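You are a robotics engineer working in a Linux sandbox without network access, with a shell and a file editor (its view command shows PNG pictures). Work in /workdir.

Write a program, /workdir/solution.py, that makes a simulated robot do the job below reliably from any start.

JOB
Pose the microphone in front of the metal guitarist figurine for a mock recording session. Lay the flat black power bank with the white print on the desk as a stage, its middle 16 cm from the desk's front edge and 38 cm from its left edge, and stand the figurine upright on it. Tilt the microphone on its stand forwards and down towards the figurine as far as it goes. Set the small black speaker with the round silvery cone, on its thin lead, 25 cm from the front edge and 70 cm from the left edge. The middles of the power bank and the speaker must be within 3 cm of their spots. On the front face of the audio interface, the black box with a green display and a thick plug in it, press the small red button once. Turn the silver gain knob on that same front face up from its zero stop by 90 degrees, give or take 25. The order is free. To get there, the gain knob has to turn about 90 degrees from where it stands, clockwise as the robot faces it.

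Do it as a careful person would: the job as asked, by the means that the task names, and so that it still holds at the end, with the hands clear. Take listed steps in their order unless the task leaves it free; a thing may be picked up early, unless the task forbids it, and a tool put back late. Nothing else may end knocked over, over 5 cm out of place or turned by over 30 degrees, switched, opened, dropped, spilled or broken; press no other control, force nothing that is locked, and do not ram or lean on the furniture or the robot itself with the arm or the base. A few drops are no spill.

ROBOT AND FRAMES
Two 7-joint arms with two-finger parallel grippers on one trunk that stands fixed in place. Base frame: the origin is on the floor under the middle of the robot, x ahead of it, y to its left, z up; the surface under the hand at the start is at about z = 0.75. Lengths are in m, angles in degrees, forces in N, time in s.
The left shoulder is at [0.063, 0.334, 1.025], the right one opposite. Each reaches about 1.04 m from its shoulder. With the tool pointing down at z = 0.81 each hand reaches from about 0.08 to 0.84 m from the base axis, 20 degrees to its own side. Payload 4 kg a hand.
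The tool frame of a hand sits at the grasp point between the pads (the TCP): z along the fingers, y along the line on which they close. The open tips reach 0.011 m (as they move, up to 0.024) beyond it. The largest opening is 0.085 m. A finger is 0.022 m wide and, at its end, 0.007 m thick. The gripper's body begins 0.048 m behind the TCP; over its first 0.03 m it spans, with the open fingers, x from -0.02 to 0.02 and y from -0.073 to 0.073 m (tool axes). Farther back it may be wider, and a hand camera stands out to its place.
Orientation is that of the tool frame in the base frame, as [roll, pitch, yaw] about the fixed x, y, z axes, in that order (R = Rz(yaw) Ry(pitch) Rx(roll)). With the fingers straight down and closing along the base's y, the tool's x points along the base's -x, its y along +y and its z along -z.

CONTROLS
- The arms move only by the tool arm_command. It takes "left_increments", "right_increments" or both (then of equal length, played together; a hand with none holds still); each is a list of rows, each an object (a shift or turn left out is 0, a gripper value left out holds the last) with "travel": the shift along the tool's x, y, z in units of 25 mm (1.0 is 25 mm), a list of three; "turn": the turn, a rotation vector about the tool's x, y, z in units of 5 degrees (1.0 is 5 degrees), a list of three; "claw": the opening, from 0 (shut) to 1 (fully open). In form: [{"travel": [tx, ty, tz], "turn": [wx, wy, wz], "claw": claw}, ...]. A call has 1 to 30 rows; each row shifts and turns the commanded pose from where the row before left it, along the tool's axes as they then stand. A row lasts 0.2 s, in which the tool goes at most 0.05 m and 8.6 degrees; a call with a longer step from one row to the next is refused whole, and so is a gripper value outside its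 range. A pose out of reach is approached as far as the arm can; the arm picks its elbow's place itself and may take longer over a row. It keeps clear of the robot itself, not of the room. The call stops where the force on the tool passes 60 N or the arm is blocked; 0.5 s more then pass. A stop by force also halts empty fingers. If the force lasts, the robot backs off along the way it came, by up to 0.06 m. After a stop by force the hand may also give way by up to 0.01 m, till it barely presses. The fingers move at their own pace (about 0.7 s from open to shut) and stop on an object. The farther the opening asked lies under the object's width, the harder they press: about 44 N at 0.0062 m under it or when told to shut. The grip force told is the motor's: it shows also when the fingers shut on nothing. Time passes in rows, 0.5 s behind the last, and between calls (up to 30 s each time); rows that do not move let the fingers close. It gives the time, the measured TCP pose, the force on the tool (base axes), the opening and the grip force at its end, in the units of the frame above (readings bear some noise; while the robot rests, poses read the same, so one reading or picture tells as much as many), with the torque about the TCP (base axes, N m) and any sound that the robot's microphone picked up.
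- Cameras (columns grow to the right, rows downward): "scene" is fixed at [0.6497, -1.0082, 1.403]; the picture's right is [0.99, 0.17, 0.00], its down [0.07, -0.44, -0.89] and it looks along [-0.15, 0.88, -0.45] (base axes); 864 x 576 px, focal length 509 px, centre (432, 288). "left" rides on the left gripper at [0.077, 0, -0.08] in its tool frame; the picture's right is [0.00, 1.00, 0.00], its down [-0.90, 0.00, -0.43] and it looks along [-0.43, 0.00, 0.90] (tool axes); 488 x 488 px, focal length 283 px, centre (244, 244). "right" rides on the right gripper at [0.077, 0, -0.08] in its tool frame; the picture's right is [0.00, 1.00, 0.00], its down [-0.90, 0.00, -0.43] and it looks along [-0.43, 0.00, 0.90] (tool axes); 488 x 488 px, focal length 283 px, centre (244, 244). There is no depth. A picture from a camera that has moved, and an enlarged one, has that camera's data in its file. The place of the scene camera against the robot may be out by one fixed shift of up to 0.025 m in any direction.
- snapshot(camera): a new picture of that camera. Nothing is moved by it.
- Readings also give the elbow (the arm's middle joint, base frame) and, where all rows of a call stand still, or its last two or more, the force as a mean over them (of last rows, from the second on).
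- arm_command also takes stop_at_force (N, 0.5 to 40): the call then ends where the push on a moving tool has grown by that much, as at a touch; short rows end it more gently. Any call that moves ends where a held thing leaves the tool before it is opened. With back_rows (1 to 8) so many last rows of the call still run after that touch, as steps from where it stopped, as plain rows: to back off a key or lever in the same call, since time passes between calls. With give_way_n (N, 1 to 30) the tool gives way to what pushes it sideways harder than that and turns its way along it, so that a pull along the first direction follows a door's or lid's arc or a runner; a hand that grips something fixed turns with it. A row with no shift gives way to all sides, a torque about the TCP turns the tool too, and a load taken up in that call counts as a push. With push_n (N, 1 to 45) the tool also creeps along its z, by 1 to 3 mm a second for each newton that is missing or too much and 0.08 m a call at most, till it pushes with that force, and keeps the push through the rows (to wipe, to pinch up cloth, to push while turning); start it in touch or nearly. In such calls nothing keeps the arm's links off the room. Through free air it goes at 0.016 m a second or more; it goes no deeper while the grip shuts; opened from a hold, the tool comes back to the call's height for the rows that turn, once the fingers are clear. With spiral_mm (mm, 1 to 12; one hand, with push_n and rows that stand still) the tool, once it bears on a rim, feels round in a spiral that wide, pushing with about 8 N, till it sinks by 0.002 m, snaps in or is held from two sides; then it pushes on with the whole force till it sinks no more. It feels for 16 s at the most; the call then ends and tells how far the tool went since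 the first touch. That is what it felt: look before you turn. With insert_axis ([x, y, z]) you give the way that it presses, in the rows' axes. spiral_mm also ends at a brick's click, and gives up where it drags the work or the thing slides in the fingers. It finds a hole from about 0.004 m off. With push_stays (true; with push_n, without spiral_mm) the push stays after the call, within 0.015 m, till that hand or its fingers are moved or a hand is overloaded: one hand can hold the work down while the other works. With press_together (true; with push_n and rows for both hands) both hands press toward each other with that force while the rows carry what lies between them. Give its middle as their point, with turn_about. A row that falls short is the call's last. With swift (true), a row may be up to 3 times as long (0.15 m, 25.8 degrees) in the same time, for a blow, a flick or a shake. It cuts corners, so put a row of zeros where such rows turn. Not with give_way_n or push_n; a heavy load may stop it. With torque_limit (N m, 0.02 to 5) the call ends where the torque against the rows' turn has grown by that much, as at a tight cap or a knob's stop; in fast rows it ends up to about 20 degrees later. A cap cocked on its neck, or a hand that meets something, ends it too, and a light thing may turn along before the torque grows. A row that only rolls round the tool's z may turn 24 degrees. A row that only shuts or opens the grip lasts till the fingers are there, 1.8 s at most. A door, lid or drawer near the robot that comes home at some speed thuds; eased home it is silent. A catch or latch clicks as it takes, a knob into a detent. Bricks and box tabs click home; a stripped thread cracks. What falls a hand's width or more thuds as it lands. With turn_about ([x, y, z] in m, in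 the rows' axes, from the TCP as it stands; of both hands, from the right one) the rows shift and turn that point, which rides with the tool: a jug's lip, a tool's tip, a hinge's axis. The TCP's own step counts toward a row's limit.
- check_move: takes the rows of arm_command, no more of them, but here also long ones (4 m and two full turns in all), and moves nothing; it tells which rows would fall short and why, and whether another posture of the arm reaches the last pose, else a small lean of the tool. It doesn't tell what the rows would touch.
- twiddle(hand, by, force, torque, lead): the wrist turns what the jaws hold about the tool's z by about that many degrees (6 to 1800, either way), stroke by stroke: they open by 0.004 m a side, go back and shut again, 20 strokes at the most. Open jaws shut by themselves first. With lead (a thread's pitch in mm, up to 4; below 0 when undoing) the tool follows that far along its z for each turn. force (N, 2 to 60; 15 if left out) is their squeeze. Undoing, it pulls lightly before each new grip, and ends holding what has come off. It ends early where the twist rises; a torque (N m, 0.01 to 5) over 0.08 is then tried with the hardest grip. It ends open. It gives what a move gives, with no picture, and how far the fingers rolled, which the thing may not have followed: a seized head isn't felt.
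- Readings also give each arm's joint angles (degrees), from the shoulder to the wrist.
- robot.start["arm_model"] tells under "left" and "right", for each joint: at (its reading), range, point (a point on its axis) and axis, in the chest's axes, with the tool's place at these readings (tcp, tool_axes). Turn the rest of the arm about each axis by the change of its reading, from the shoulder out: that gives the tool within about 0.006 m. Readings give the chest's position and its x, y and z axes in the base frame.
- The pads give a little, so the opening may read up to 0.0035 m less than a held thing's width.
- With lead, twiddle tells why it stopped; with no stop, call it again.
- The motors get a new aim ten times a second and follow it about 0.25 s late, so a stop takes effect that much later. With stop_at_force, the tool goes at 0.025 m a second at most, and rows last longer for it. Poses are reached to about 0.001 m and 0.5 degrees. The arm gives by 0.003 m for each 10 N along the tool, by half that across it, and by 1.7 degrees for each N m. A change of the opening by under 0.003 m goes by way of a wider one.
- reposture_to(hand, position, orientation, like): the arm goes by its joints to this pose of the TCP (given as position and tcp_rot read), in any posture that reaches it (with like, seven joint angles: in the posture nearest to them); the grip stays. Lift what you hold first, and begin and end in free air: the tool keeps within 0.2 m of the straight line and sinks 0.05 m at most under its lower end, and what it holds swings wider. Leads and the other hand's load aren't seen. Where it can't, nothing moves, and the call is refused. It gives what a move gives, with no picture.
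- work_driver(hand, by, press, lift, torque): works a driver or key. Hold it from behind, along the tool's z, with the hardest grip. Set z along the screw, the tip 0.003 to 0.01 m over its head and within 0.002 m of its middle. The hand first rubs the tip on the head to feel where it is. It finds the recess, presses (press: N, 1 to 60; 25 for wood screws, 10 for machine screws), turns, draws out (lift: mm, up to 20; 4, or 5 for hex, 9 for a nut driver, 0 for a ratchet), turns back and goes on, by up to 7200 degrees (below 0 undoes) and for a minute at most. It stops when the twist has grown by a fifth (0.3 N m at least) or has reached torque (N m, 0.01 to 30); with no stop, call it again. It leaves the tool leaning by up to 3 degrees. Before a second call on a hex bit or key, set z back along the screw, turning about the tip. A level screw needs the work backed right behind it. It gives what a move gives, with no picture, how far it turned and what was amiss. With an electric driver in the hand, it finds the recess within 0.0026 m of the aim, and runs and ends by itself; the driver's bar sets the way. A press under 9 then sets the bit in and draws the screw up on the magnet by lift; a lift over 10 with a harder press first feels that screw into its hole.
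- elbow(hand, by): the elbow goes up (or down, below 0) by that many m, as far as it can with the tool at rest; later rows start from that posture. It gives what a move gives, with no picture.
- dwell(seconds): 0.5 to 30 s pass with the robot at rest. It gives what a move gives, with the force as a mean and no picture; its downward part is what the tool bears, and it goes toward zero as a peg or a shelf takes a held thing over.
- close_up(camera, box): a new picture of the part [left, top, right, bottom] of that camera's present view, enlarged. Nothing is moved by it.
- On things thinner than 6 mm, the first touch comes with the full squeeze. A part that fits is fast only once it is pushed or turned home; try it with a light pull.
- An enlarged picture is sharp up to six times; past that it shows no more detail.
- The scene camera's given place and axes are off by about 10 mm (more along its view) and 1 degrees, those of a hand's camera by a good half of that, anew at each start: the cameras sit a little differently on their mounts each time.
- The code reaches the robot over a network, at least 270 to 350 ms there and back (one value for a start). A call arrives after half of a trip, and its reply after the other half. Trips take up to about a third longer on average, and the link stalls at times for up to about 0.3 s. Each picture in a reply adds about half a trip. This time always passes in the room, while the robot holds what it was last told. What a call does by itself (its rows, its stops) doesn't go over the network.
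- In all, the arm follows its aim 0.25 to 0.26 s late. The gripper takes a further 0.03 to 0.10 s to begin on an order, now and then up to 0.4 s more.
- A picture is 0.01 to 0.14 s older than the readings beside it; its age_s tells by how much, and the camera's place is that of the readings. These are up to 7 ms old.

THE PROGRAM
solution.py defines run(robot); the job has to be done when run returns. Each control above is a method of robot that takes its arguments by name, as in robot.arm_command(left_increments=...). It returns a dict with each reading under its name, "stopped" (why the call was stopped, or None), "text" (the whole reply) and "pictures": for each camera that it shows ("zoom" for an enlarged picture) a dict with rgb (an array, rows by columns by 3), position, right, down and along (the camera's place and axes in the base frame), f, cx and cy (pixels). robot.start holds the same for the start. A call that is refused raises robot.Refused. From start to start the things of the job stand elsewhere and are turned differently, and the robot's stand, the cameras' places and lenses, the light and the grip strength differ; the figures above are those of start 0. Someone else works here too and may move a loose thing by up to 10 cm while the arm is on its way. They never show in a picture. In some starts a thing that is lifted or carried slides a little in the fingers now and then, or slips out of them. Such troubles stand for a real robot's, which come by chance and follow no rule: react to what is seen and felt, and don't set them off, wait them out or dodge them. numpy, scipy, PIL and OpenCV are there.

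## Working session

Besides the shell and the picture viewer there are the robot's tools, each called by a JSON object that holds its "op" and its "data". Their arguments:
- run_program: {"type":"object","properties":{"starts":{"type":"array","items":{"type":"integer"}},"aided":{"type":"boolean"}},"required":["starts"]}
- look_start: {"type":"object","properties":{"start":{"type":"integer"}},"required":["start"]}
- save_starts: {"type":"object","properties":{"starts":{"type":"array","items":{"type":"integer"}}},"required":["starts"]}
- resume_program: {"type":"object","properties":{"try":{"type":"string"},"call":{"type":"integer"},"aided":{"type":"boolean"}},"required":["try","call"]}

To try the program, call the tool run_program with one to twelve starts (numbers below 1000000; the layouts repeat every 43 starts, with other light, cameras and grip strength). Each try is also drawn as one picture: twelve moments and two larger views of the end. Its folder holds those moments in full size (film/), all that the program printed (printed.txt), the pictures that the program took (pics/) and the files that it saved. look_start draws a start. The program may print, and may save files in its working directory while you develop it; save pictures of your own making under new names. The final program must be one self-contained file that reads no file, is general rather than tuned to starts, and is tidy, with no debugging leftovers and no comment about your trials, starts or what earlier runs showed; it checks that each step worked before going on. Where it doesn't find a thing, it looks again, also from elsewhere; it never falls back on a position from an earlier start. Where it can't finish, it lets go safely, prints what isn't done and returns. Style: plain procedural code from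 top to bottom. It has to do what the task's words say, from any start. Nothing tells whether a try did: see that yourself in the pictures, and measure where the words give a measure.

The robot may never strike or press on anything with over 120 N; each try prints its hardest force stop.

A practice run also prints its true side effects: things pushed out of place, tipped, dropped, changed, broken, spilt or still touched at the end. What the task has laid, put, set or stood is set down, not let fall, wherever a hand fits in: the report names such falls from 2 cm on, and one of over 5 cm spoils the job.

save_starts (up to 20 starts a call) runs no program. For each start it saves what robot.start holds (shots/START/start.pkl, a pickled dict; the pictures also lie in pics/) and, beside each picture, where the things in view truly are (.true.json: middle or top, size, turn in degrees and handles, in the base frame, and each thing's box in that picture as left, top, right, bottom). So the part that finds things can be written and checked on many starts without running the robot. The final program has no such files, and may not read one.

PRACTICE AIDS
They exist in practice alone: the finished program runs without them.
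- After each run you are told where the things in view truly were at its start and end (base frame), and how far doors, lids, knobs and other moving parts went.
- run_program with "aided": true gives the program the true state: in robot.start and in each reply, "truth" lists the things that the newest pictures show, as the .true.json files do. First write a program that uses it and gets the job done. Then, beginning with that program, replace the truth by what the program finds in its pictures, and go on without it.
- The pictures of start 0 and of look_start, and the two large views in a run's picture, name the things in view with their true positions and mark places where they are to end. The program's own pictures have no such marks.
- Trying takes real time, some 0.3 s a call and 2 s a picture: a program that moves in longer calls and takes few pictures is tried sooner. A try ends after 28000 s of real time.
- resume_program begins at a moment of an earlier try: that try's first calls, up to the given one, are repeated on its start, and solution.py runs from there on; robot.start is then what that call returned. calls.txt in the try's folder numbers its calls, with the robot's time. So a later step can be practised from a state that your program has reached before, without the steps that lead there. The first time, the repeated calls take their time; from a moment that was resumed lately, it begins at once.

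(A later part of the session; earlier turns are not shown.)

{"op": "run_program", "data": {"starts": [20,21,22,23,24,25,26,27,28,29,30,31]}}

```text
start 20: the program ran to its end; ended at 399 s after 211 calls; force stops 0; side effects: none; picture: runs/028_start20/film.png
truly, at the start (base frame, m): power bank middle [0.422, 0.03, 0.76], turned -90.0 degrees; desk front strip top [0.355, -0.3, 0.75], turned -90.0 degrees; guitarist figurine middle [0.401, -0.152, 0.839], turned 15.0 degrees; microphone middle [0.756, 0.195, 1.135], turned to -20.0 degrees (shut -25.0, open 25.0); phantom power button middle [0.849, -0.124, 0.774], slid to -0.0 (shut 0.0, open 0.003); gain knob middle [0.841, -0.103, 0.774], turned to 0.0 degrees (shut 0.0, open 270.0); small speaker middle [0.669, -0.122, 0.759], turned 66.0 degrees
truly, at the end (base frame, m): power bank middle [0.371, 0.184, 0.76], turned -180.0 degrees; desk front strip top [0.355, -0.3, 0.75], turned -90.0 degrees; guitarist figurine middle [0.375, 0.191, 0.859], turned 65.0 degrees; microphone middle [0.708, 0.18, 1.103], turned to 25.0 degrees (shut -25.0, open 25.0); phantom power button middle [0.848, -0.123, 0.774], slid to -0.0 (shut 0.0, open 0.003); gain knob middle [0.84, -0.102, 0.774], turned to 87.8 degrees (shut 0.0, open 270.0); small speaker middle [0.46, -0.135, 0.759], turned 66.0 degrees; microphone lead middle [0.764, 0.242, 0.968]; head thumb screw middle [0.772, 0.178, 1.03], turned to 0.0 degrees (shut 0.0, open 180.0); white wiring sheet middle [0.62, 0.288, 0.814], its own corners [[0.513, 0.358, 0.82], [0.59, 0.168, 0.78], [0.728, 0.22, 0.798], [0.649, 0.409, 0.846]], 100% lying open; white test notes sheet middle [0.596, 0.246, 0.802], its own corners [[0.49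, 0.318, 0.806], [0.565, 0.124, 0.778], [0.703, 0.176, 0.785], [0.627, 0.366, 0.836]], 100% lying open; microphone pole middle [0.769, 0.2, 0.952], slid to -0.0 (shut 0.0, open 0.06); space key middle [0.679, -0.403, 0.775], slid to -0.0 (shut 0.0, open 0.004); orange paper sheet middle [0.688, 0.301, 0.819], its own corners [[0.579, 0.367, 0.834], [0.661, 0.18, 0.785], [0.798, 0.235, 0.803], [0.715, 0.422, 0.85]], 100% lying open; left alt key middle [0.67, -0.332, 0.775], slid to -0.0 (shut 0.0, open 0.004); v key middle [0.695, -0.379, 0.775], slid to -0.0 (shut 0.0, open 0.004)
truly, parts that move: microphone turns from -25 (shut) to 25 (open) degrees: -20 at the start, -20 to 25 on the way, 25 at the end; phantom power button slides from 0 (shut) to 3 (open) mm: -0 at the start, -0 to 2.7 on the way, -0 at the end; gain knob turns from 0 (shut) to 270 (open) degrees: 0 at the start, 0 to 87.8 on the way, 87.8 at the end; head thumb screw turns from 0 (shut) to 180 (open) degrees: 0 at the start, 0 to 0 on the way, 0 at the end; microphone pole slides from 0 (shut) to 60 (open) mm: -0 at the start, -0 to -0 on the way, -0 at the end; mute button slides from 0 (shut) to 3 (open) mm: -0 at the start, -0 to -0 on the way, -0 at the end; space key slides from 0 (shut) to 4 (open) mm: -0 at the start, -0 to -0 on the way, -0 at the end; left alt key slides from 0 (shut) to 4 (open) mm: -0 at the start, -0 to -0 on the way, -0 at the end
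The job is done.

start 21: the program ran to its end; ended at 485 s after 257 calls; force stops 0; side effects: none; picture: runs/028_start21/film.png
truly, at the start (base frame, m): power bank middle [0.347, -0.036, 0.76], turned -90.0 degrees; desk front strip top [0.405, -0.35, 0.75], turned -90.0 degrees; guitarist figurine middle [0.352, -0.161, 0.839], turned 57.0 degrees; microphone middle [0.806, 0.145, 1.135], turned to -20.0 degrees (shut -25.0, open 25.0); gain knob middle [0.891, -0.153, 0.774], turned to 0.0 degrees (shut 0.0, open 270.0); small speaker middle [0.642, -0.233, 0.758], turned 63.0 degrees
truly, at the end (base frame, m): power bank middle [0.422, 0.135, 0.76], turned -180.0 degrees; desk front strip top [0.405, -0.35, 0.75], turned -90.0 degrees; guitarist figurine middle [0.424, 0.142, 0.859], turned 66.0 degrees; microphone middle [0.758, 0.13, 1.103], turned to 25.0 degrees (shut -25.0, open 25.0); phantom power button middle [0.898, -0.174, 0.774], slid to -0.0 (shut 0.0, open 0.003); gain knob middle [0.89, -0.153, 0.774], turned to 79.8 degrees (shut 0.0, open 270.0); small speaker middle [0.512, -0.188, 0.758], turned 62.0 degrees; white wiring sheet middle [0.67, 0.238, 0.814], its own corners [[0.563, 0.308, 0.82], [0.64, 0.118, 0.78], [0.778, 0.17, 0.798], [0.699, 0.359, 0.846]], 100% lying open; white test notes sheet middle [0.646, 0.196, 0.802], its own corners [[0.54, 0.268, 0.806], [0.614, 0.074, 0.778], [0.753, 0.126, 0.785], [0.677, 0.316, 0.836]], 100% lying open; left alt key middle [0.72, -0.382, 0.775], slid to -0.0 (shut 0.0, open 0.004); microphone lead middle [0.814, 0.192, 0.968]; system key middle [0.717, -0.359, 0.775], slid to -0.0 (shut 0.0, open 0.004); left control key middle [0.715, -0.335, 0.775],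 slid to -0.0 (shut 0.0, open 0.004); space key middle [0.729, -0.453, 0.775], slid to -0.0 (shut 0.0, open 0.004); z key middle [0.738, -0.373, 0.775], slid to -0.0 (shut 0.0, open 0.004); x key middle [0.741, -0.392, 0.775], slid to -0.0 (shut 0.0, open 0.004)
truly, parts that move: microphone turns from -25 (shut) to 25 (open) degrees: -20 at the start, -20 to 25 on the way, 25 at the end; gain knob turns from 0 (shut) to 270 (open) degrees: 0 at the start, 0 to 79.9 on the way, 79.8 at the end; head thumb screw turns from 0 (shut) to 180 (open) degrees: 0 at the start, 0 to 0 on the way, 0 at the end; microphone pole slides from 0 (shut) to 60 (open) mm: -0 at the start, -0 to -0 on the way, -0 at the end; mute button slides from 0 (shut) to 3 (open) mm: -0 at the start, -0 to -0 on the way, -0 at the end; left alt key slides from 0 (shut) to 4 (open) mm: -0 at the start, -0 to -0 on the way, -0 at the end; system key slides from 0 (shut) to 4 (open) mm: -0 at the start, -0 to -0 on the way, -0 at the end; left control key slides from 0 (shut) to 4 (open) mm: -0 at the start, -0 to -0 on the way, -0 at the end
The job is done.

start 22: the program ran to its end; ended at 451 s after 245 calls; force stops 0; side effects: none; picture: runs/028_start22/film.png
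truly, at the start (base frame, m): power bank middle [0.365, 0.015, 0.76], turned -90.0 degrees; desk front strip top [0.405, -0.25, 0.75], turned -90.0 degrees; guitarist figurine middle [0.37, -0.115, 0.839], turned -112.0 degrees; microphone middle [0.806, 0.245, 1.135], turned to -20.0 degrees (shut -25.0, open 25.0); phantom power button middle [0.899, -0.074, 0.774], slid to -0.0 (shut 0.0, open 0.003); gain knob middle [0.891, -0.053, 0.774], turned to 0.0 degrees (shut 0.0, open 270.0); small speaker middle [0.543, -0.141, 0.758], turned -147.0 degrees
truly, at the end (base frame, m): power bank middle [0.421, 0.235, 0.76], turned -180.0 degrees; desk front strip top [0.405, -0.25, 0.75], turned -90.0 degrees; guitarist figurine middle [0.425, 0.239, 0.859], turned 65.0 degrees; microphone middle [0.758, 0.23, 1.103], turned to 25.0 degrees (shut -25.0, open 25.0); phantom power button middle [0.898, -0.075, 0.774], slid to -0.0 (shut 0.0, open 0.003); gain knob middle [0.89, -0.054, 0.774], turned to 87.9 degrees (shut 0.0, open 270.0); small speaker middle [0.512, -0.086, 0.758], turned -146.0 degrees; white test notes sheet middle [0.646, 0.296, 0.802], its own corners [[0.54, 0.368, 0.806], [0.615, 0.174, 0.778], [0.753, 0.226, 0.785], [0.677, 0.416, 0.836]], 100% lying open; white wiring sheet middle [0.67, 0.338, 0.814], its own corners [[0.563, 0.408, 0.82], [0.64, 0.218, 0.78], [0.778, 0.27, 0.798], [0.699, 0.459, 0.846]], 100% lying open; stubby screwdriver middle [0.6, -0.46, 0.766], turned 20.0 degrees; head thumb screw middle [0.822, 0.228, 1.03], turned to 0.0 degrees (shut 0.0, open 180.0); microphone lead middle [0.814, 0.292, 0.968]; mute box lead middle [0.693, 0.217, 0.816]; microphone pole middle [0.819, 0.25, 0.952], slid to -0.0 (shut 0.0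, open 0.06); red tin lid middle [0.654, 0.317, 0.77], turned -72.0 degrees; space key middle [0.729, -0.353, 0.775], slid to -0.0 (shut 0.0, open 0.004)
truly, parts that move: microphone turns from -25 (shut) to 25 (open) degrees: -20 at the start, -20 to 25 on the way, 25 at the end; phantom power button slides from 0 (shut) to 3 (open) mm: -0 at the start, -0 to 3 on the way, -0 at the end; gain knob turns from 0 (shut) to 270 (open) degrees: 0 at the start, 0 to 87.9 on the way, 87.9 at the end; head thumb screw turns from 0 (shut) to 180 (open) degrees: 0 at the start, 0 to 0 on the way, 0 at the end; microphone pole slides from 0 (shut) to 60 (open) mm: -0 at the start, -0 to -0 on the way, -0 at the end; mute button slides from 0 (shut) to 3 (open) mm: -0 at the start, -0 to -0 on the way, -0 at the end; space key slides from 0 (shut) to 4 (open) mm: -0 at the start, -0 to -0 on the way, -0 at the end; right alt key slides from 0 (shut) to 4 (open) mm: -0 at the start, -0 to -0 on the way, -0 at the end
The job is done.

start 23: the program ran to its end; ended at 497 s after 271 calls; force stops 0; side effects: none; picture: runs/028_start23/film.png
truly, at the start (base frame, m): power bank middle [0.415, -0.051, 0.76], turned -90.0 degrees; desk front strip top [0.405, -0.3, 0.75], turned -90.0 degrees; guitarist figurine middle [0.38, -0.15, 0.839], turned -90.0 degrees; microphone middle [0.806, 0.195, 1.135], turned to -20.0 degrees (shut -25.0, open 25.0); phantom power button middle [0.899, -0.124, 0.774], slid to -0.0 (shut 0.0, open 0.003); gain knob middle [0.891, -0.103, 0.774], turned to 0.0 degrees (shut 0.0, open 270.0); small speaker middle [0.637, -0.191, 0.758], turned 45.0 degrees
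truly, at the end (base frame, m): power bank middle [0.422, 0.182, 0.76], turned -180.0 degrees; desk front strip top [0.405, -0.3, 0.75], turned -90.0 degrees; guitarist figurine middle [0.427, 0.189, 0.859], turned 65.0 degrees; microphone middle [0.758, 0.18, 1.103], turned to 25.0 degrees (shut -25.0, open 25.0); phantom power button middle [0.898, -0.124, 0.774], slid to -0.0 (shut 0.0, open 0.003); gain knob middle [0.89, -0.103, 0.774], turned to 87.9 degrees (shut 0.0, open 270.0); small speaker middle [0.51, -0.137, 0.758], turned 44.0 degrees; white wiring sheet middle [0.67, 0.288, 0.814], its own corners [[0.563, 0.358, 0.82], [0.64, 0.168, 0.78], [0.778, 0.22, 0.798], [0.699, 0.409, 0.846]], 100% lying open; white test notes sheet middle [0.646, 0.246, 0.802], its own corners [[0.54, 0.318, 0.806], [0.615, 0.124, 0.778], [0.753, 0.176, 0.785], [0.677, 0.366, 0.836]], 100% lying open; microphone lead middle [0.814, 0.242, 0.968]; stubby screwdriver middle [0.6, -0.51, 0.766], turned 20.0 degrees; head thumb screw middle [0.822, 0.178, 1.03], turned to 0.0 degrees (shut 0.0, open 180.0); space key middle [0.729, -0.403, 0.775], slid to -0.0 (shut 0.0, open 0.004); left alt key middle [0.72, -0.332, 0.775], slid to -0.0 (shut 0.0, open 0.004); red tin lid middle [0.654, 0.267, 0.77], turned -72.0 degrees; system key middle [0.717, -0.309, 0.775], slid to -0.0 (shut 0.0, open 0.004)
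truly, parts that move: microphone turns from -25 (shut) to 25 (open) degrees: -20 at the start, -20 to 25 on the way, 25 at the end; phantom power button slides from 0 (shut) to 3 (open) mm: -0 at the start, -0 to 1.9 on the way, -0 at the end; gain knob turns from 0 (shut) to 270 (open) degrees: 0 at the start, 0 to 87.9 on the way, 87.9 at the end; head thumb screw turns from 0 (shut) to 180 (open) degrees: 0 at the start, 0 to 0 on the way, 0 at the end; microphone pole slides from 0 (shut) to 60 (open) mm: -0 at the start, -0 to -0 on the way, -0 at the end; mute button slides from 0 (shut) to 3 (open) mm: -0 at the start, -0 to -0 on the way, -0 at the end; system key slides from 0 (shut) to 4 (open) mm: -0 at the start, -0 to -0 on the way, -0 at the end; left control key slides from 0 (shut) to 4 (open) mm: -0 at the start, -0 to -0 on the way, -0 at the end
Trouble in arrange things: stopped in row 8 (left hand): the held thing left the tool; the commanded pose is now the measured one
The job is done.

start 24: the program ran to its end; ended at 393 s after 215 calls; force stops 0; side effects: none; picture: runs/028_start24/film.png
truly, at the start (base frame, m): power bank middle [0.39, 0.159, 0.76], turned -90.0 degrees; desk front strip top [0.405, -0.25, 0.75], turned -90.0 degrees; guitarist figurine middle [0.376, -0.044, 0.839], turned -98.0 degrees; microphone middle [0.806, 0.245, 1.135], turned to -20.0 degrees (shut -25.0, open 25.0); phantom power button middle [0.899, -0.074, 0.774], slid to -0.0 (shut 0.0, open 0.003); gain knob middle [0.891, -0.053, 0.774], turned to 0.0 degrees (shut 0.0, open 270.0); small speaker middle [0.703, -0.144, 0.758], turned 6.0 degrees
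truly, at the end (base frame, m): power bank middle [0.42, 0.233, 0.76], turned -180.0 degrees; desk front strip top [0.405, -0.25, 0.75], turned -90.0 degrees; guitarist figurine middle [0.427, 0.24, 0.859], turned 65.0 degrees; microphone middle [0.758, 0.23, 1.103], turned to 25.0 degrees (shut -25.0, open 25.0); phantom power button middle [0.898, -0.074, 0.774], slid to -0.0 (shut 0.0, open 0.003); gain knob middle [0.89, -0.053, 0.774], turned to 88.9 degrees (shut 0.0, open 270.0); small speaker middle [0.511, -0.086, 0.759], turned 6.0 degrees; white test notes sheet middle [0.646, 0.296, 0.802], its own corners [[0.54, 0.368, 0.806], [0.615, 0.174, 0.778], [0.753, 0.226, 0.785], [0.677, 0.416, 0.836]], 100% lying open; white wiring sheet middle [0.67, 0.338, 0.814], its own corners [[0.563, 0.408, 0.82], [0.64, 0.218, 0.78], [0.778, 0.27, 0.798], [0.699, 0.459, 0.846]], 100% lying open; stubby screwdriver middle [0.6, -0.46, 0.766], turned 20.0 degrees; head thumb screw middle [0.822, 0.228, 1.03], turned to 0.0 degrees (shut 0.0, open 180.0); microphone lead middle [0.814, 0.292, 0.968]; microphone pole middle [0.819, 0.25, 0.952], slid to -0.0 (shut 0.0, open 0.06); mute box lead middle [0.693, 0.217, 0.816]; space key middle [0.729, -0.353, 0.775], slid to -0.0 (shut 0.0, open 0.004); right alt key middle [0.738, -0.424, 0.775], slid to -0.0 (shut 0.0, open 0.004)
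truly, parts that move: microphone turns from -25 (shut) to 25 (open) degrees: -20 at the start, -20 to 25 on the way, 25 at the end; phantom power button slides from 0 (shut) to 3 (open) mm: -0 at the start, -0 to 3 on the way, -0 at the end; gain knob turns from 0 (shut) to 270 (open) degrees: 0 at the start, 0 to 88.9 on the way, 88.9 at the end; head thumb screw turns from 0 (shut) to 180 (open) degrees: 0 at the start, 0 to 0 on the way, 0 at the end; microphone pole slides from 0 (shut) to 60 (open) mm: -0 at the start, -0 to -0 on the way, -0 at the end; mute button slides from 0 (shut) to 3 (open) mm: -0 at the start, -0 to -0 on the way, -0 at the end; space key slides from 0 (shut) to 4 (open) mm: -0 at the start, -0 to -0 on the way, -0 at the end; right alt key slides from 0 (shut) to 4 (open) mm: -0 at the start, -0 to -0 on the way, -0 at the end
The job is done.

start 25: the program ran to its end; ended at 394 s after 216 calls; force stops 0; side effects: none; picture: runs/028_start25/film.png
truly, at the start (base frame, m): power bank middle [0.352, 0.095, 0.76], turned -90.0 degrees; desk front strip top [0.355, -0.25, 0.75], turned -90.0 degrees; guitarist figurine middle [0.358, -0.094, 0.839], turned 166.0 degrees; microphone middle [0.756, 0.245, 1.135], turned to -20.0 degrees (shut -25.0, open 25.0); gain knob middle [0.841, -0.053, 0.774], turned to 0.0 degrees (shut 0.0, open 270.0); small speaker middle [0.609, -0.243, 0.758], turned -91.0 degrees
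truly, at the end (base frame, m): power bank middle [0.371, 0.234, 0.76], turned 180.0 degrees; desk front strip top [0.355, -0.25, 0.75], turned -90.0 degrees; guitarist figurine middle [0.376, 0.242, 0.859], turned 65.0 degrees; microphone middle [0.708, 0.23, 1.103], turned to 25.0 degrees (shut -25.0, open 25.0); phantom power button middle [0.849, -0.075, 0.774], slid to -0.0 (shut 0.0, open 0.003); gain knob middle [0.841, -0.054, 0.774], turned to 91.1 degrees (shut 0.0, open 270.0); small speaker middle [0.459, -0.084, 0.759], turned -91.0 degrees; head thumb screw middle [0.772, 0.228, 1.03], turned to 0.0 degrees (shut 0.0, open 180.0); microphone lead middle [0.764, 0.292, 0.968]; white wiring sheet middle [0.62, 0.338, 0.814], its own corners [[0.513, 0.408, 0.82], [0.59, 0.218, 0.78], [0.728, 0.27, 0.798], [0.649, 0.459, 0.846]], 100% lying open; white test notes sheet middle [0.596, 0.296, 0.802], its own corners [[0.49, 0.368, 0.806], [0.565, 0.174, 0.778], [0.703, 0.226, 0.785], [0.627, 0.416, 0.836]], 100% lying open; microphone pole middle [0.769, 0.25, 0.952], slid to -0.0 (shut 0.0, open 0.06); mute box lead middle [0.643, 0.217, 0.816]; stubby screwdriver middle [0.55, -0.46, 0.766], turned 20.0 degrees; red tin lid middle [0.604, 0.317, 0.77], turned -72.0 degrees; orange paper sheet middle [0.688, 0.351, 0.819], its own corners [[0.579, 0.417, 0.834], [0.661, 0.23, 0.785], [0.798, 0.285, 0.803], [0.715, 0.472, 0.85]], 100% lying open
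truly, parts that move: microphone turns from -25 (shut) to 25 (open) degrees: -20 at the start, -20 to 25 on the way, 25 at the end; gain knob turns from 0 (shut) to 270 (open) degrees: 0 at the start, 0 to 91.1 on the way, 91.1 at the end; head thumb screw turns from 0 (shut) to 180 (open) degrees: 0 at the start, 0 to 0 on the way, 0 at the end; microphone pole slides from 0 (shut) to 60 (open) mm: -0 at the start, -0 to -0 on the way, -0 at the end; mute button slides from 0 (shut) to 3 (open) mm: -0 at the start, -0 to -0 on the way, -0 at the end; space key slides from 0 (shut) to 4 (open) mm: -0 at the start, -0 to -0 on the way, -0 at the end; phantom power button slides from 0 (shut) to 3 (open) mm: -0 at the start, -0 to 2.3 on the way, -0 at the end; right alt key slides from 0 (shut) to 4 (open) mm: -0 at the start, -0 to -0 on the way, -0 at the end
The job is done.

start 26: the program ran to its end; ended at 390 s after 214 calls; force stops 0; side effects: none; picture: runs/028_start26/film.png
truly, at the start (base frame, m): power bank middle [0.401, 0.026, 0.76], turned -90.0 degrees; desk front strip top [0.455, -0.3, 0.75], turned -90.0 degrees; guitarist figurine middle [0.36, -0.145, 0.839], turned -38.0 degrees; microphone middle [0.856, 0.195, 1.135], turned to -20.0 degrees (shut -25.0, open 25.0); phantom power button middle [0.949, -0.124, 0.774], slid to -0.0 (shut 0.0, open 0.003); gain knob middle [0.941, -0.103, 0.774], turned to 0.0 degrees (shut 0.0, open 270.0); small speaker middle [0.63, -0.264, 0.758], turned 26.0 degrees
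truly, at the end (base frame, m): power bank middle [0.472, 0.184, 0.76], turned 180.0 degrees; desk front strip top [0.455, -0.3, 0.75], turned -90.0 degrees; guitarist figurine middle [0.475, 0.192, 0.859], turned 65.0 degrees; microphone middle [0.808, 0.18, 1.103], turned to 25.0 degrees (shut -25.0, open 25.0); phantom power button middle [0.949, -0.125, 0.774], slid to -0.0 (shut 0.0, open 0.003); gain knob middle [0.941, -0.104, 0.774], turned to 89.5 degrees (shut 0.0, open 270.0); small speaker middle [0.562, -0.137, 0.758], turned 26.0 degrees; stubby screwdriver middle [0.65, -0.51, 0.766], turned 20.0 degrees; white wiring sheet middle [0.72, 0.288, 0.814], its own corners [[0.613, 0.358, 0.82], [0.69, 0.168, 0.78], [0.828, 0.22, 0.798], [0.749, 0.409, 0.846]], 100% lying open; white test notes sheet middle [0.696, 0.246, 0.802], its own corners [[0.59, 0.318, 0.806], [0.665, 0.124, 0.778], [0.803, 0.176, 0.785], [0.727, 0.366, 0.836]], 100% lying open; space key middle [0.779, -0.403, 0.775], slid to -0.0 (shut 0.0, open 0.004); left alt key middle [0.77, -0.332, 0.775], slid to -0.0 (shut 0.0, open 0.004); red tin lid middle [0.704, 0.267, 0.77], turned -72.0 degrees; system key middle [0.767, -0.309, 0.775], slid to -0.0 (shut 0.0, open 0.004); microphone lead middle [0.864, 0.242, 0.968]; left control key middle [0.765, -0.285, 0.775], slid to -0.0 (shut 0.0, open 0.004)
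truly, parts that move: microphone turns from -25 (shut) to 25 (open) degrees: -20 at the start, -20 to 25 on the way, 25 at the end; phantom power button slides from 0 (shut) to 3 (open) mm: -0 at the start, -0 to 3 on the way, -0 at the end; gain knob turns from 0 (shut) to 270 (open) degrees: 0 at the start, 0 to 89.5 on the way, 89.5 at the end; head thumb screw turns from 0 (shut) to 180 (open) degrees: 0 at the start, 0 to 0 on the way, 0 at the end; mute button slides from 0 (shut) to 3 (open) mm: -0 at the start, -0 to -0 on the way, -0 at the end; space key slides from 0 (shut) to 4 (open) mm: -0 at the start, -0 to -0 on the way, -0 at the end; left alt key slides from 0 (shut) to 4 (open) mm: -0 at the start, -0 to -0 on the way, -0 at the end; system key slides from 0 (shut) to 4 (open) mm: -0 at the start, -0 to -0 on the way, -0 at the end
The job is done.

start 27: the program ran to its end; ended at 400 s after 211 calls; force stops 0; side effects: none; picture: runs/028_start27/film.png
truly, at the start (base frame, m): power bank middle [0.35, 0.048, 0.76], turned -90.0 degrees; desk front strip top [0.405, -0.25, 0.75], turned -90.0 degrees; guitarist figurine middle [0.349, -0.099, 0.839], turned 39.0 degrees; microphone middle [0.806, 0.245, 1.135], turned to -20.0 degrees (shut -25.0, open 25.0); gain knob middle [0.891, -0.053, 0.774], turned to 0.0 degrees (shut 0.0, open 270.0); small speaker middle [0.581, -0.304, 0.758], turned 101.0 degrees
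truly, at the end (base frame, m): power bank middle [0.42, 0.235, 0.76], turned -180.0 degrees; desk front strip top [0.405, -0.25, 0.75], turned -90.0 degrees; guitarist figurine middle [0.424, 0.243, 0.859], turned 65.0 degrees; microphone middle [0.758, 0.23, 1.103], turned to 25.0 degrees (shut -25.0, open 25.0); phantom power button middle [0.899, -0.074, 0.774], slid to -0.0 (shut 0.0, open 0.003); gain knob middle [0.891, -0.053, 0.774], turned to 87.8 degrees (shut 0.0, open 270.0); small speaker middle [0.511, -0.084, 0.758], turned 101.0 degrees; white test notes sheet middle [0.646, 0.296, 0.802], its own corners [[0.54, 0.368, 0.806], [0.615, 0.174, 0.778], [0.753, 0.226, 0.785], [0.677, 0.416, 0.836]], 100% lying open; white wiring sheet middle [0.67, 0.338, 0.814], its own corners [[0.563, 0.408, 0.82], [0.64, 0.218, 0.78], [0.778, 0.27, 0.798], [0.699, 0.459, 0.846]], 100% lying open; stubby screwdriver middle [0.6, -0.46, 0.766], turned 20.0 degrees; head thumb screw middle [0.822, 0.228, 1.03], turned to 0.0 degrees (shut 0.0, open 180.0); microphone lead middle [0.814, 0.292, 0.968]; mute box lead middle [0.693, 0.217, 0.816]; microphone pole middle [0.819, 0.25, 0.952], slid to -0.0 (shut 0.0, open 0.06); space key middle [0.729, -0.353, 0.775], slid to -0.0 (shut 0.0, open 0.004); red tin lid middle [0.654, 0.317, 0.77], turned -72.0 degrees
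truly, parts that move: microphone turns from -25 (shut) to 25 (open) degrees: -20 at the start, -20 to 25 on the way, 25 at the end; gain knob turns from 0 (shut) to 270 (open) degrees: 0 at the start, 0 to 87.8 on the way, 87.8 at the end; head thumb screw turns from 0 (shut) to 180 (open) degrees: 0 at the start, 0 to 0 on the way, 0 at the end; microphone pole slides from 0 (shut) to 60 (open) mm: -0 at the start, -0 to -0 on the way, -0 at the end; mute button slides from 0 (shut) to 3 (open) mm: -0 at the start, -0 to -0 on the way, -0 at the end; space key slides from 0 (shut) to 4 (open) mm: -0 at the start, -0 to -0 on the way, -0 at the end; right alt key slides from 0 (shut) to 4 (open) mm: -0 at the start, -0 to -0 on the way, -0 at the end; function key slides from 0 (shut) to 4 (open) mm: -0 at the start, -0 to -0 on the way, -0 at the end
The job is done.

start 28: the program ran to its end; ended at 395 s after 213 calls; force stops 0; side effects: none; picture: runs/028_start28/film.png
truly, at the start (base frame, m): power bank middle [0.428, 0.076, 0.76], turned -90.0 degrees; desk front strip top [0.455, -0.3, 0.75], turned -90.0 degrees; guitarist figurine middle [0.38, -0.057, 0.839], turned -176.0 degrees; microphone middle [0.856, 0.195, 1.135], turned to -20.0 degrees (shut -25.0, open 25.0); gain knob middle [0.941, -0.103, 0.774], turned to 0.0 degrees (shut 0.0, open 270.0); small speaker middle [0.695, -0.324, 0.758], turned -17.0 degrees
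truly, at the end (base frame, m): power bank middle [0.47, 0.181, 0.76], turned -180.0 degrees; desk front strip top [0.455, -0.3, 0.75], turned -90.0 degrees; guitarist figurine middle [0.476, 0.189, 0.859], turned 64.0 degrees; microphone middle [0.808, 0.18, 1.103], turned to 25.0 degrees (shut -25.0, open 25.0); phantom power button middle [0.948, -0.124, 0.774], slid to -0.0 (shut 0.0, open 0.003); gain knob middle [0.941, -0.103, 0.774], turned to 88.7 degrees (shut 0.0, open 270.0); small speaker middle [0.559, -0.138, 0.758], turned -18.0 degrees; stubby screwdriver middle [0.65, -0.51, 0.766], turned 20.0 degrees; white wiring sheet middle [0.72, 0.288, 0.814], its own corners [[0.613, 0.358, 0.82], [0.69, 0.168, 0.78], [0.828, 0.22, 0.798], [0.749, 0.409, 0.846]], 100% lying open; white test notes sheet middle [0.696, 0.246, 0.802], its own corners [[0.59, 0.318, 0.806], [0.665, 0.124, 0.778], [0.803, 0.176, 0.785], [0.727, 0.366, 0.836]], 100% lying open; space key middle [0.779, -0.403, 0.775], slid to -0.0 (shut 0.0, open 0.004); left alt key middle [0.77, -0.332, 0.775], slid to -0.0 (shut 0.0, open 0.004); system key middle [0.767, -0.309, 0.775], slid to -0.0 (shut 0.0, open 0.004); red tin lid middle [0.704, 0.267, 0.77], turned -72.0 degrees; left control key middle [0.765, -0.285, 0.775], slid to -0.0 (shut 0.0, open 0.004); v key middle [0.795, -0.379, 0.775], slid to -0.0 (shut 0.0, open 0.004)
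truly, parts that move: microphone turns from -25 (shut) to 25 (open) degrees: -20 at the start, -20 to 25 on the way, 25 at the end; gain knob turns from 0 (shut) to 270 (open) degrees: 0 at the start, 0 to 88.7 on the way, 88.7 at the end; head thumb screw turns from 0 (shut) to 180 (open) degrees: 0 at the start, 0 to 0 on the way, 0 at the end; mute button slides from 0 (shut) to 3 (open) mm: -0 at the start, -0 to -0 on the way, -0 at the end; space key slides from 0 (shut) to 4 (open) mm: -0 at the start, -0 to -0 on the way, -0 at the end; left alt key slides from 0 (shut) to 4 (open) mm: -0 at the start, -0 to -0 on the way, -0 at the end; system key slides from 0 (shut) to 4 (open) mm: -0 at the start, -0 to -0 on the way, -0 at the end; left control key slides from 0 (shut) to 4 (open) mm: -0 at the start, -0 to -0 on the way, -0 at the end
The job is done.

start 29: the program ran to its end; ended at 381 s after 217 calls; force stops 0; side effects: none; picture: runs/028_start29/film.png
truly, at the start (base frame, m): power bank middle [0.53, 0.1, 0.76], turned -90.0 degrees; desk front strip top [0.455, -0.25, 0.75], turned -90.0 degrees; guitarist figurine middle [0.488, -0.052, 0.839], turned 175.0 degrees; microphone middle [0.856, 0.245, 1.135], turned to -20.0 degrees (shut -25.0, open 25.0); gain knob middle [0.941, -0.053, 0.774], turned to 0.0 degrees (shut 0.0, open 270.0); small speaker middle [0.583, -0.112, 0.758], turned -172.0 degrees
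truly, at the end (base frame, m): power bank middle [0.469, 0.234, 0.76], turned -180.0 degrees; desk front strip top [0.455, -0.25, 0.75], turned -90.0 degrees; guitarist figurine middle [0.471, 0.242, 0.859], turned 67.0 degrees; microphone middle [0.808, 0.23, 1.103], turned to 25.0 degrees (shut -25.0, open 25.0); phantom power button middle [0.949, -0.074, 0.774], slid to -0.0 (shut 0.0, open 0.003); gain knob middle [0.941, -0.053, 0.774], turned to 93.3 degrees (shut 0.0, open 270.0); small speaker middle [0.56, -0.086, 0.758], turned -172.0 degrees; stubby screwdriver middle [0.65, -0.46, 0.766], turned 20.0 degrees; white test notes sheet middle [0.696, 0.296, 0.802], its own corners [[0.59, 0.368, 0.806], [0.665, 0.174, 0.778], [0.803, 0.226, 0.785], [0.727, 0.416, 0.836]], 100% lying open; white wiring sheet middle [0.72, 0.338, 0.814], its own corners [[0.613, 0.408, 0.82], [0.69, 0.218, 0.78], [0.828, 0.27, 0.798], [0.749, 0.459, 0.846]], 100% lying open; pen middle [0.66, -0.55, 0.755], turned -20.0 degrees; mute button middle [0.646, 0.165, 0.781], slid to -0.0 (shut 0.0, open 0.003); space key middle [0.779, -0.353, 0.775], slid to -0.0 (shut 0.0, open 0.004); red tin lid middle [0.704, 0.317, 0.77], turned -72.0 degrees; right alt key middle [0.788, -0.424, 0.775], slid to -0.0 (shut 0.0, open 0.004); microphone lead middle [0.864, 0.292, 0.968]
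truly, parts that move: microphone turns from -25 (shut) to 25 (open) degrees: -20 at the start, -20 to 25 on the way, 25 at the end; gain knob turns from 0 (shut) to 270 (open) degrees: 0 at the start, 0 to 93.3 on the way, 93.3 at the end; mute button slides from 0 (shut) to 3 (open) mm: -0 at the start, -0 to -0 on the way, -0 at the end; head thumb screw turns from 0 (shut) to 180 (open) degrees: 0 at the start, 0 to 0 on the way, 0 at the end; microphone pole slides from 0 (shut) to 60 (open) mm: -0 at the start, -0 to -0 on the way, -0 at the end; space key slides from 0 (shut) to 4 (open) mm: -0 at the start, -0 to -0 on the way, -0 at the end; left alt key slides from 0 (shut) to 4 (open) mm: -0 at the start, -0 to -0 on the way, -0 at the end; right alt key slides from 0 (shut) to 4 (open) mm: -0 at the start, -0 to -0 on the way, -0 at the end
The job is done.

start 30: the program ran to its end; ended at 392 s after 212 calls; force stops 0; side effects: none; picture: runs/028_start30/film.png
truly, at the start (base frame, m): power bank middle [0.376, 0.097, 0.76], turned -90.0 degrees; desk front strip top [0.405, -0.3, 0.75], turned -90.0 degrees; guitarist figurine middle [0.385, -0.113, 0.839], turned -39.0 degrees; microphone middle [0.806, 0.195, 1.135], turned to -20.0 degrees (shut -25.0, open 25.0); phantom power button middle [0.899, -0.124, 0.774], slid to -0.0 (shut 0.0, open 0.003); gain knob middle [0.891, -0.103, 0.774], turned to 0.0 degrees (shut 0.0, open 270.0); small speaker middle [0.687, -0.167, 0.759], turned 28.0 degrees
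truly, at the end (base frame, m): power bank middle [0.421, 0.184, 0.76], turned -180.0 degrees; desk front strip top [0.405, -0.3, 0.75], turned -90.0 degrees; guitarist figurine middle [0.425, 0.195, 0.859], turned 65.0 degrees; microphone middle [0.758, 0.18, 1.103], turned to 25.0 degrees (shut -25.0, open 25.0); phantom power button middle [0.898, -0.124, 0.774], slid to -0.0 (shut 0.0, open 0.003); gain knob middle [0.89, -0.103, 0.774], turned to 87.1 degrees (shut 0.0, open 270.0); small speaker middle [0.511, -0.138, 0.759], turned 28.0 degrees; white wiring sheet middle [0.67, 0.288, 0.814], its own corners [[0.563, 0.358, 0.82], [0.64, 0.168, 0.78], [0.778, 0.22, 0.798], [0.699, 0.409, 0.846]], 100% lying open; white test notes sheet middle [0.646, 0.246, 0.802], its own corners [[0.54, 0.318, 0.806], [0.615, 0.124, 0.778], [0.753, 0.176, 0.785], [0.677, 0.366, 0.836]], 100% lying open; microphone lead middle [0.814, 0.242, 0.968]; stubby screwdriver middle [0.6, -0.51, 0.766], turned 20.0 degrees; head thumb screw middle [0.822, 0.178, 1.03], turned to 0.0 degrees (shut 0.0, open 180.0); space key middle [0.729, -0.403, 0.775], slid to -0.0 (shut 0.0, open 0.004); left alt key middle [0.72, -0.332, 0.775], slid to -0.0 (shut 0.0, open 0.004); red tin lid middle [0.654, 0.267, 0.77], turned -72.0 degrees; system key middle [0.717, -0.309, 0.775], slid to -0.0 (shut 0.0, open 0.004)
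truly, parts that move: microphone turns from -25 (shut) to 25 (open) degrees: -20 at the start, -20 to 25 on the way, 25 at the end; phantom power button slides from 0 (shut) to 3 (open) mm: -0 at the start, -0 to 1.9 on the way, -0 at the end; gain knob turns from 0 (shut) to 270 (open) degrees: 0 at the start, 0 to 87.2 on the way, 87.1 at the end; head thumb screw turns from 0 (shut) to 180 (open) degrees: 0 at the start, 0 to 0 on the way, 0 at the end; microphone pole slides from 0 (shut) to 60 (open) mm: -0 at the start, -0 to -0 on the way, -0 at the end; mute button slides from 0 (shut) to 3 (open) mm: -0 at the start, -0 to -0 on the way, -0 at the end; left control key slides from 0 (shut) to 4 (open) mm: -0 at the start, -0 to -0 on the way, -0 at the end; left shift key slides from 0 (shut) to 4 (open) mm: -0 at the start, -0 to -0 on the way, -0 at the end
The job is done.

start 31: the program ran to its end; ended at 399 s after 219 calls; force stops 0; side effects: none; picture: runs/028_start31/film.png
truly, at the start (base frame, m): power bank middle [0.365, 0.155, 0.76], turned -90.0 degrees; desk front strip top [0.405, -0.3, 0.75], turned -90.0 degrees; guitarist figurine middle [0.403, -0.077, 0.839], turned -171.0 degrees; microphone middle [0.806, 0.195, 1.135], turned to -20.0 degrees (shut -25.0, open 25.0); gain knob middle [0.891, -0.103, 0.774], turned to 0.0 degrees (shut 0.0, open 270.0); small speaker middle [0.643, -0.41, 0.758], turned 15.0 degrees
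truly, at the end (base frame, m): power bank middle [0.42, 0.186, 0.76], turned 180.0 degrees; desk front strip top [0.405, -0.3, 0.75], turned -90.0 degrees; guitarist figurine middle [0.423, 0.194, 0.859], turned 66.0 degrees; microphone middle [0.758, 0.18, 1.103], turned to 25.0 degrees (shut -25.0, open 25.0); phantom power button middle [0.899, -0.123, 0.774], slid to -0.0 (shut 0.0, open 0.003); gain knob middle [0.891, -0.102, 0.774], turned to 88.4 degrees (shut 0.0, open 270.0); small speaker middle [0.51, -0.138, 0.758], turned 16.0 degrees; white wiring sheet middle [0.67, 0.288, 0.814], its own corners [[0.563, 0.358, 0.82], [0.64, 0.168, 0.78], [0.778, 0.22, 0.798], [0.699, 0.409, 0.846]], 100% lying open; white test notes sheet middle [0.646, 0.246, 0.802], its own corners [[0.54, 0.318, 0.806], [0.615, 0.124, 0.778], [0.753, 0.176, 0.785], [0.677, 0.366, 0.836]], 100% lying open; microphone lead middle [0.814, 0.242, 0.968]; stubby screwdriver middle [0.6, -0.51, 0.766], turned 20.0 degrees; space key middle [0.729, -0.403, 0.775], slid to -0.0 (shut 0.0, open 0.004); red tin lid middle [0.654, 0.267, 0.77], turned -72.0 degrees; left alt key middle [0.72, -0.332, 0.775], slid to -0.0 (shut 0.0, open 0.004); system key middle [0.717, -0.309, 0.775], slid to -0.0 (shut 0.0, open 0.004); v key middle [0.745, -0.379, 0.775], slid to -0.0 (shut 0.0, open 0.004)
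truly, parts that move: microphone turns from -25 (shut) to 25 (open) degrees: -20 at the start, -20 to 25 on the way, 25 at the end; gain knob turns from 0 (shut) to 270 (open) degrees: 0 at the start, 0 to 88.4 on the way, 88.4 at the end; head thumb screw turns from 0 (shut) to 180 (open) degrees: 0 at the start, 0 to 0 on the way, 0 at the end; microphone pole slides from 0 (shut) to 60 (open) mm: -0 at the start, -0 to -0 on the way, -0 at the end; mute button slides from 0 (shut) to 3 (open) mm: -0 at the start, -0 to -0 on the way, -0 at the end; space key slides from 0 (shut) to 4 (open) mm: -0 at the start, -0 to -0 on the way, -0 at the end; left alt key slides from 0 (shut) to 4 (open) mm: -0 at the start, -0 to -0 on the way, -0 at the end; system key slides from 0 (shut) to 4 (open) mm: -0 at the start, -0 to -0 on the way, -0 at the end
The job is done.
```

```bash
cd /workdir && ls runs/028_start20 && head -c 600 runs/028_start20/calls.txt; echo; grep -c click runs/028_start*/calls.txt | tr '\n' ' '
cat > dev/btn.py <<'E'
import sys,glob
from PIL import Image, ImageDraw
run=sys.argv[1]
ds=sorted(glob.glob(f'/workdir/runs/{run}_start*'))
S=200
im=Image.new('RGB',(S*6,S*((len(ds)+2)//3)))
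for i,d in enumerate(ds):
    z=sorted(glob.glob(d+'/pics/*zoom.png'))
    print(d,len(z))
    for k,f in enumerate((z[1],z[-1])):
        t=Image.open(f).convert('RGB').resize((S,S),Image.LANCZOS)
        ImageDraw.Draw(t).text((3,3),d.split('start')[1]+(' before',' after')[k],fill=(255,255,0))
        im.paste(t,(((i%3)*2+k)*S,(i//3)*S))
im.save(f'/workdir/pics/btn_{run}.png')
E
python3 dev/btn.py 028
```

```text
calls.txt
film
film.png
pics
printed.txt
solution.py
1 3.3 s arm_command
2 3.6 s snapshot
3 7.2 s arm_command
4 7.5 s snapshot
5 11.1 s arm_command
6 11.4 s snapshot
7 13.8 s arm_command
8 14.2 s snapshot
9 17.6 s arm_command
10 17.9 s snapshot
11 21.3 s arm_command
12 21.6 s snapshot
13 26.6 s arm_command
14 26.9 s snapshot
15 29.4 s arm_command
16 29.8 s snapshot
17 33.2 s arm_command
18 33.5 s snapshot
19 36.9 s arm_command
20 37.2 s snapshot
21 50.3 s arm_command
22 52.4 s arm_command
23 52.7 s snapshot
24 55.5 s arm_command
25 55.8 s snapshot
26 57.4 s arm_command
27 58.4 s arm_command
28 60.8 s arm_command
29 62.2 s arm_command
30 63.5 s a
runs/028_start20/calls.txt:0 runs/028_start21/calls.txt:0 runs/028_start22/calls.txt:0 runs/028_start23/calls.txt:0 runs/028_start24/calls.txt:0 runs/028_start25/calls.txt:0 runs/028_start26/calls.txt:0 runs/028_start27/calls.txt:0 runs/028_start28/calls.txt:0 runs/028_start29/calls.txt:0 runs/028_start30/calls.txt:0 runs/028_start31/calls.txt:0 /workdir/runs/028_start20 8
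/workdir/runs/028_start21 8
/workdir/runs/028_start22 8
/workdir/runs/028_start23 8
/workdir/runs/028_start24 8
/workdir/runs/028_start25 8
/workdir/runs/028_start26 8
/workdir/runs/028_start27 8
/workdir/runs/028_start28 8
/workdir/runs/028_start29 8
/workdir/runs/028_start30 8
/workdir/runs/028_start31 8
```

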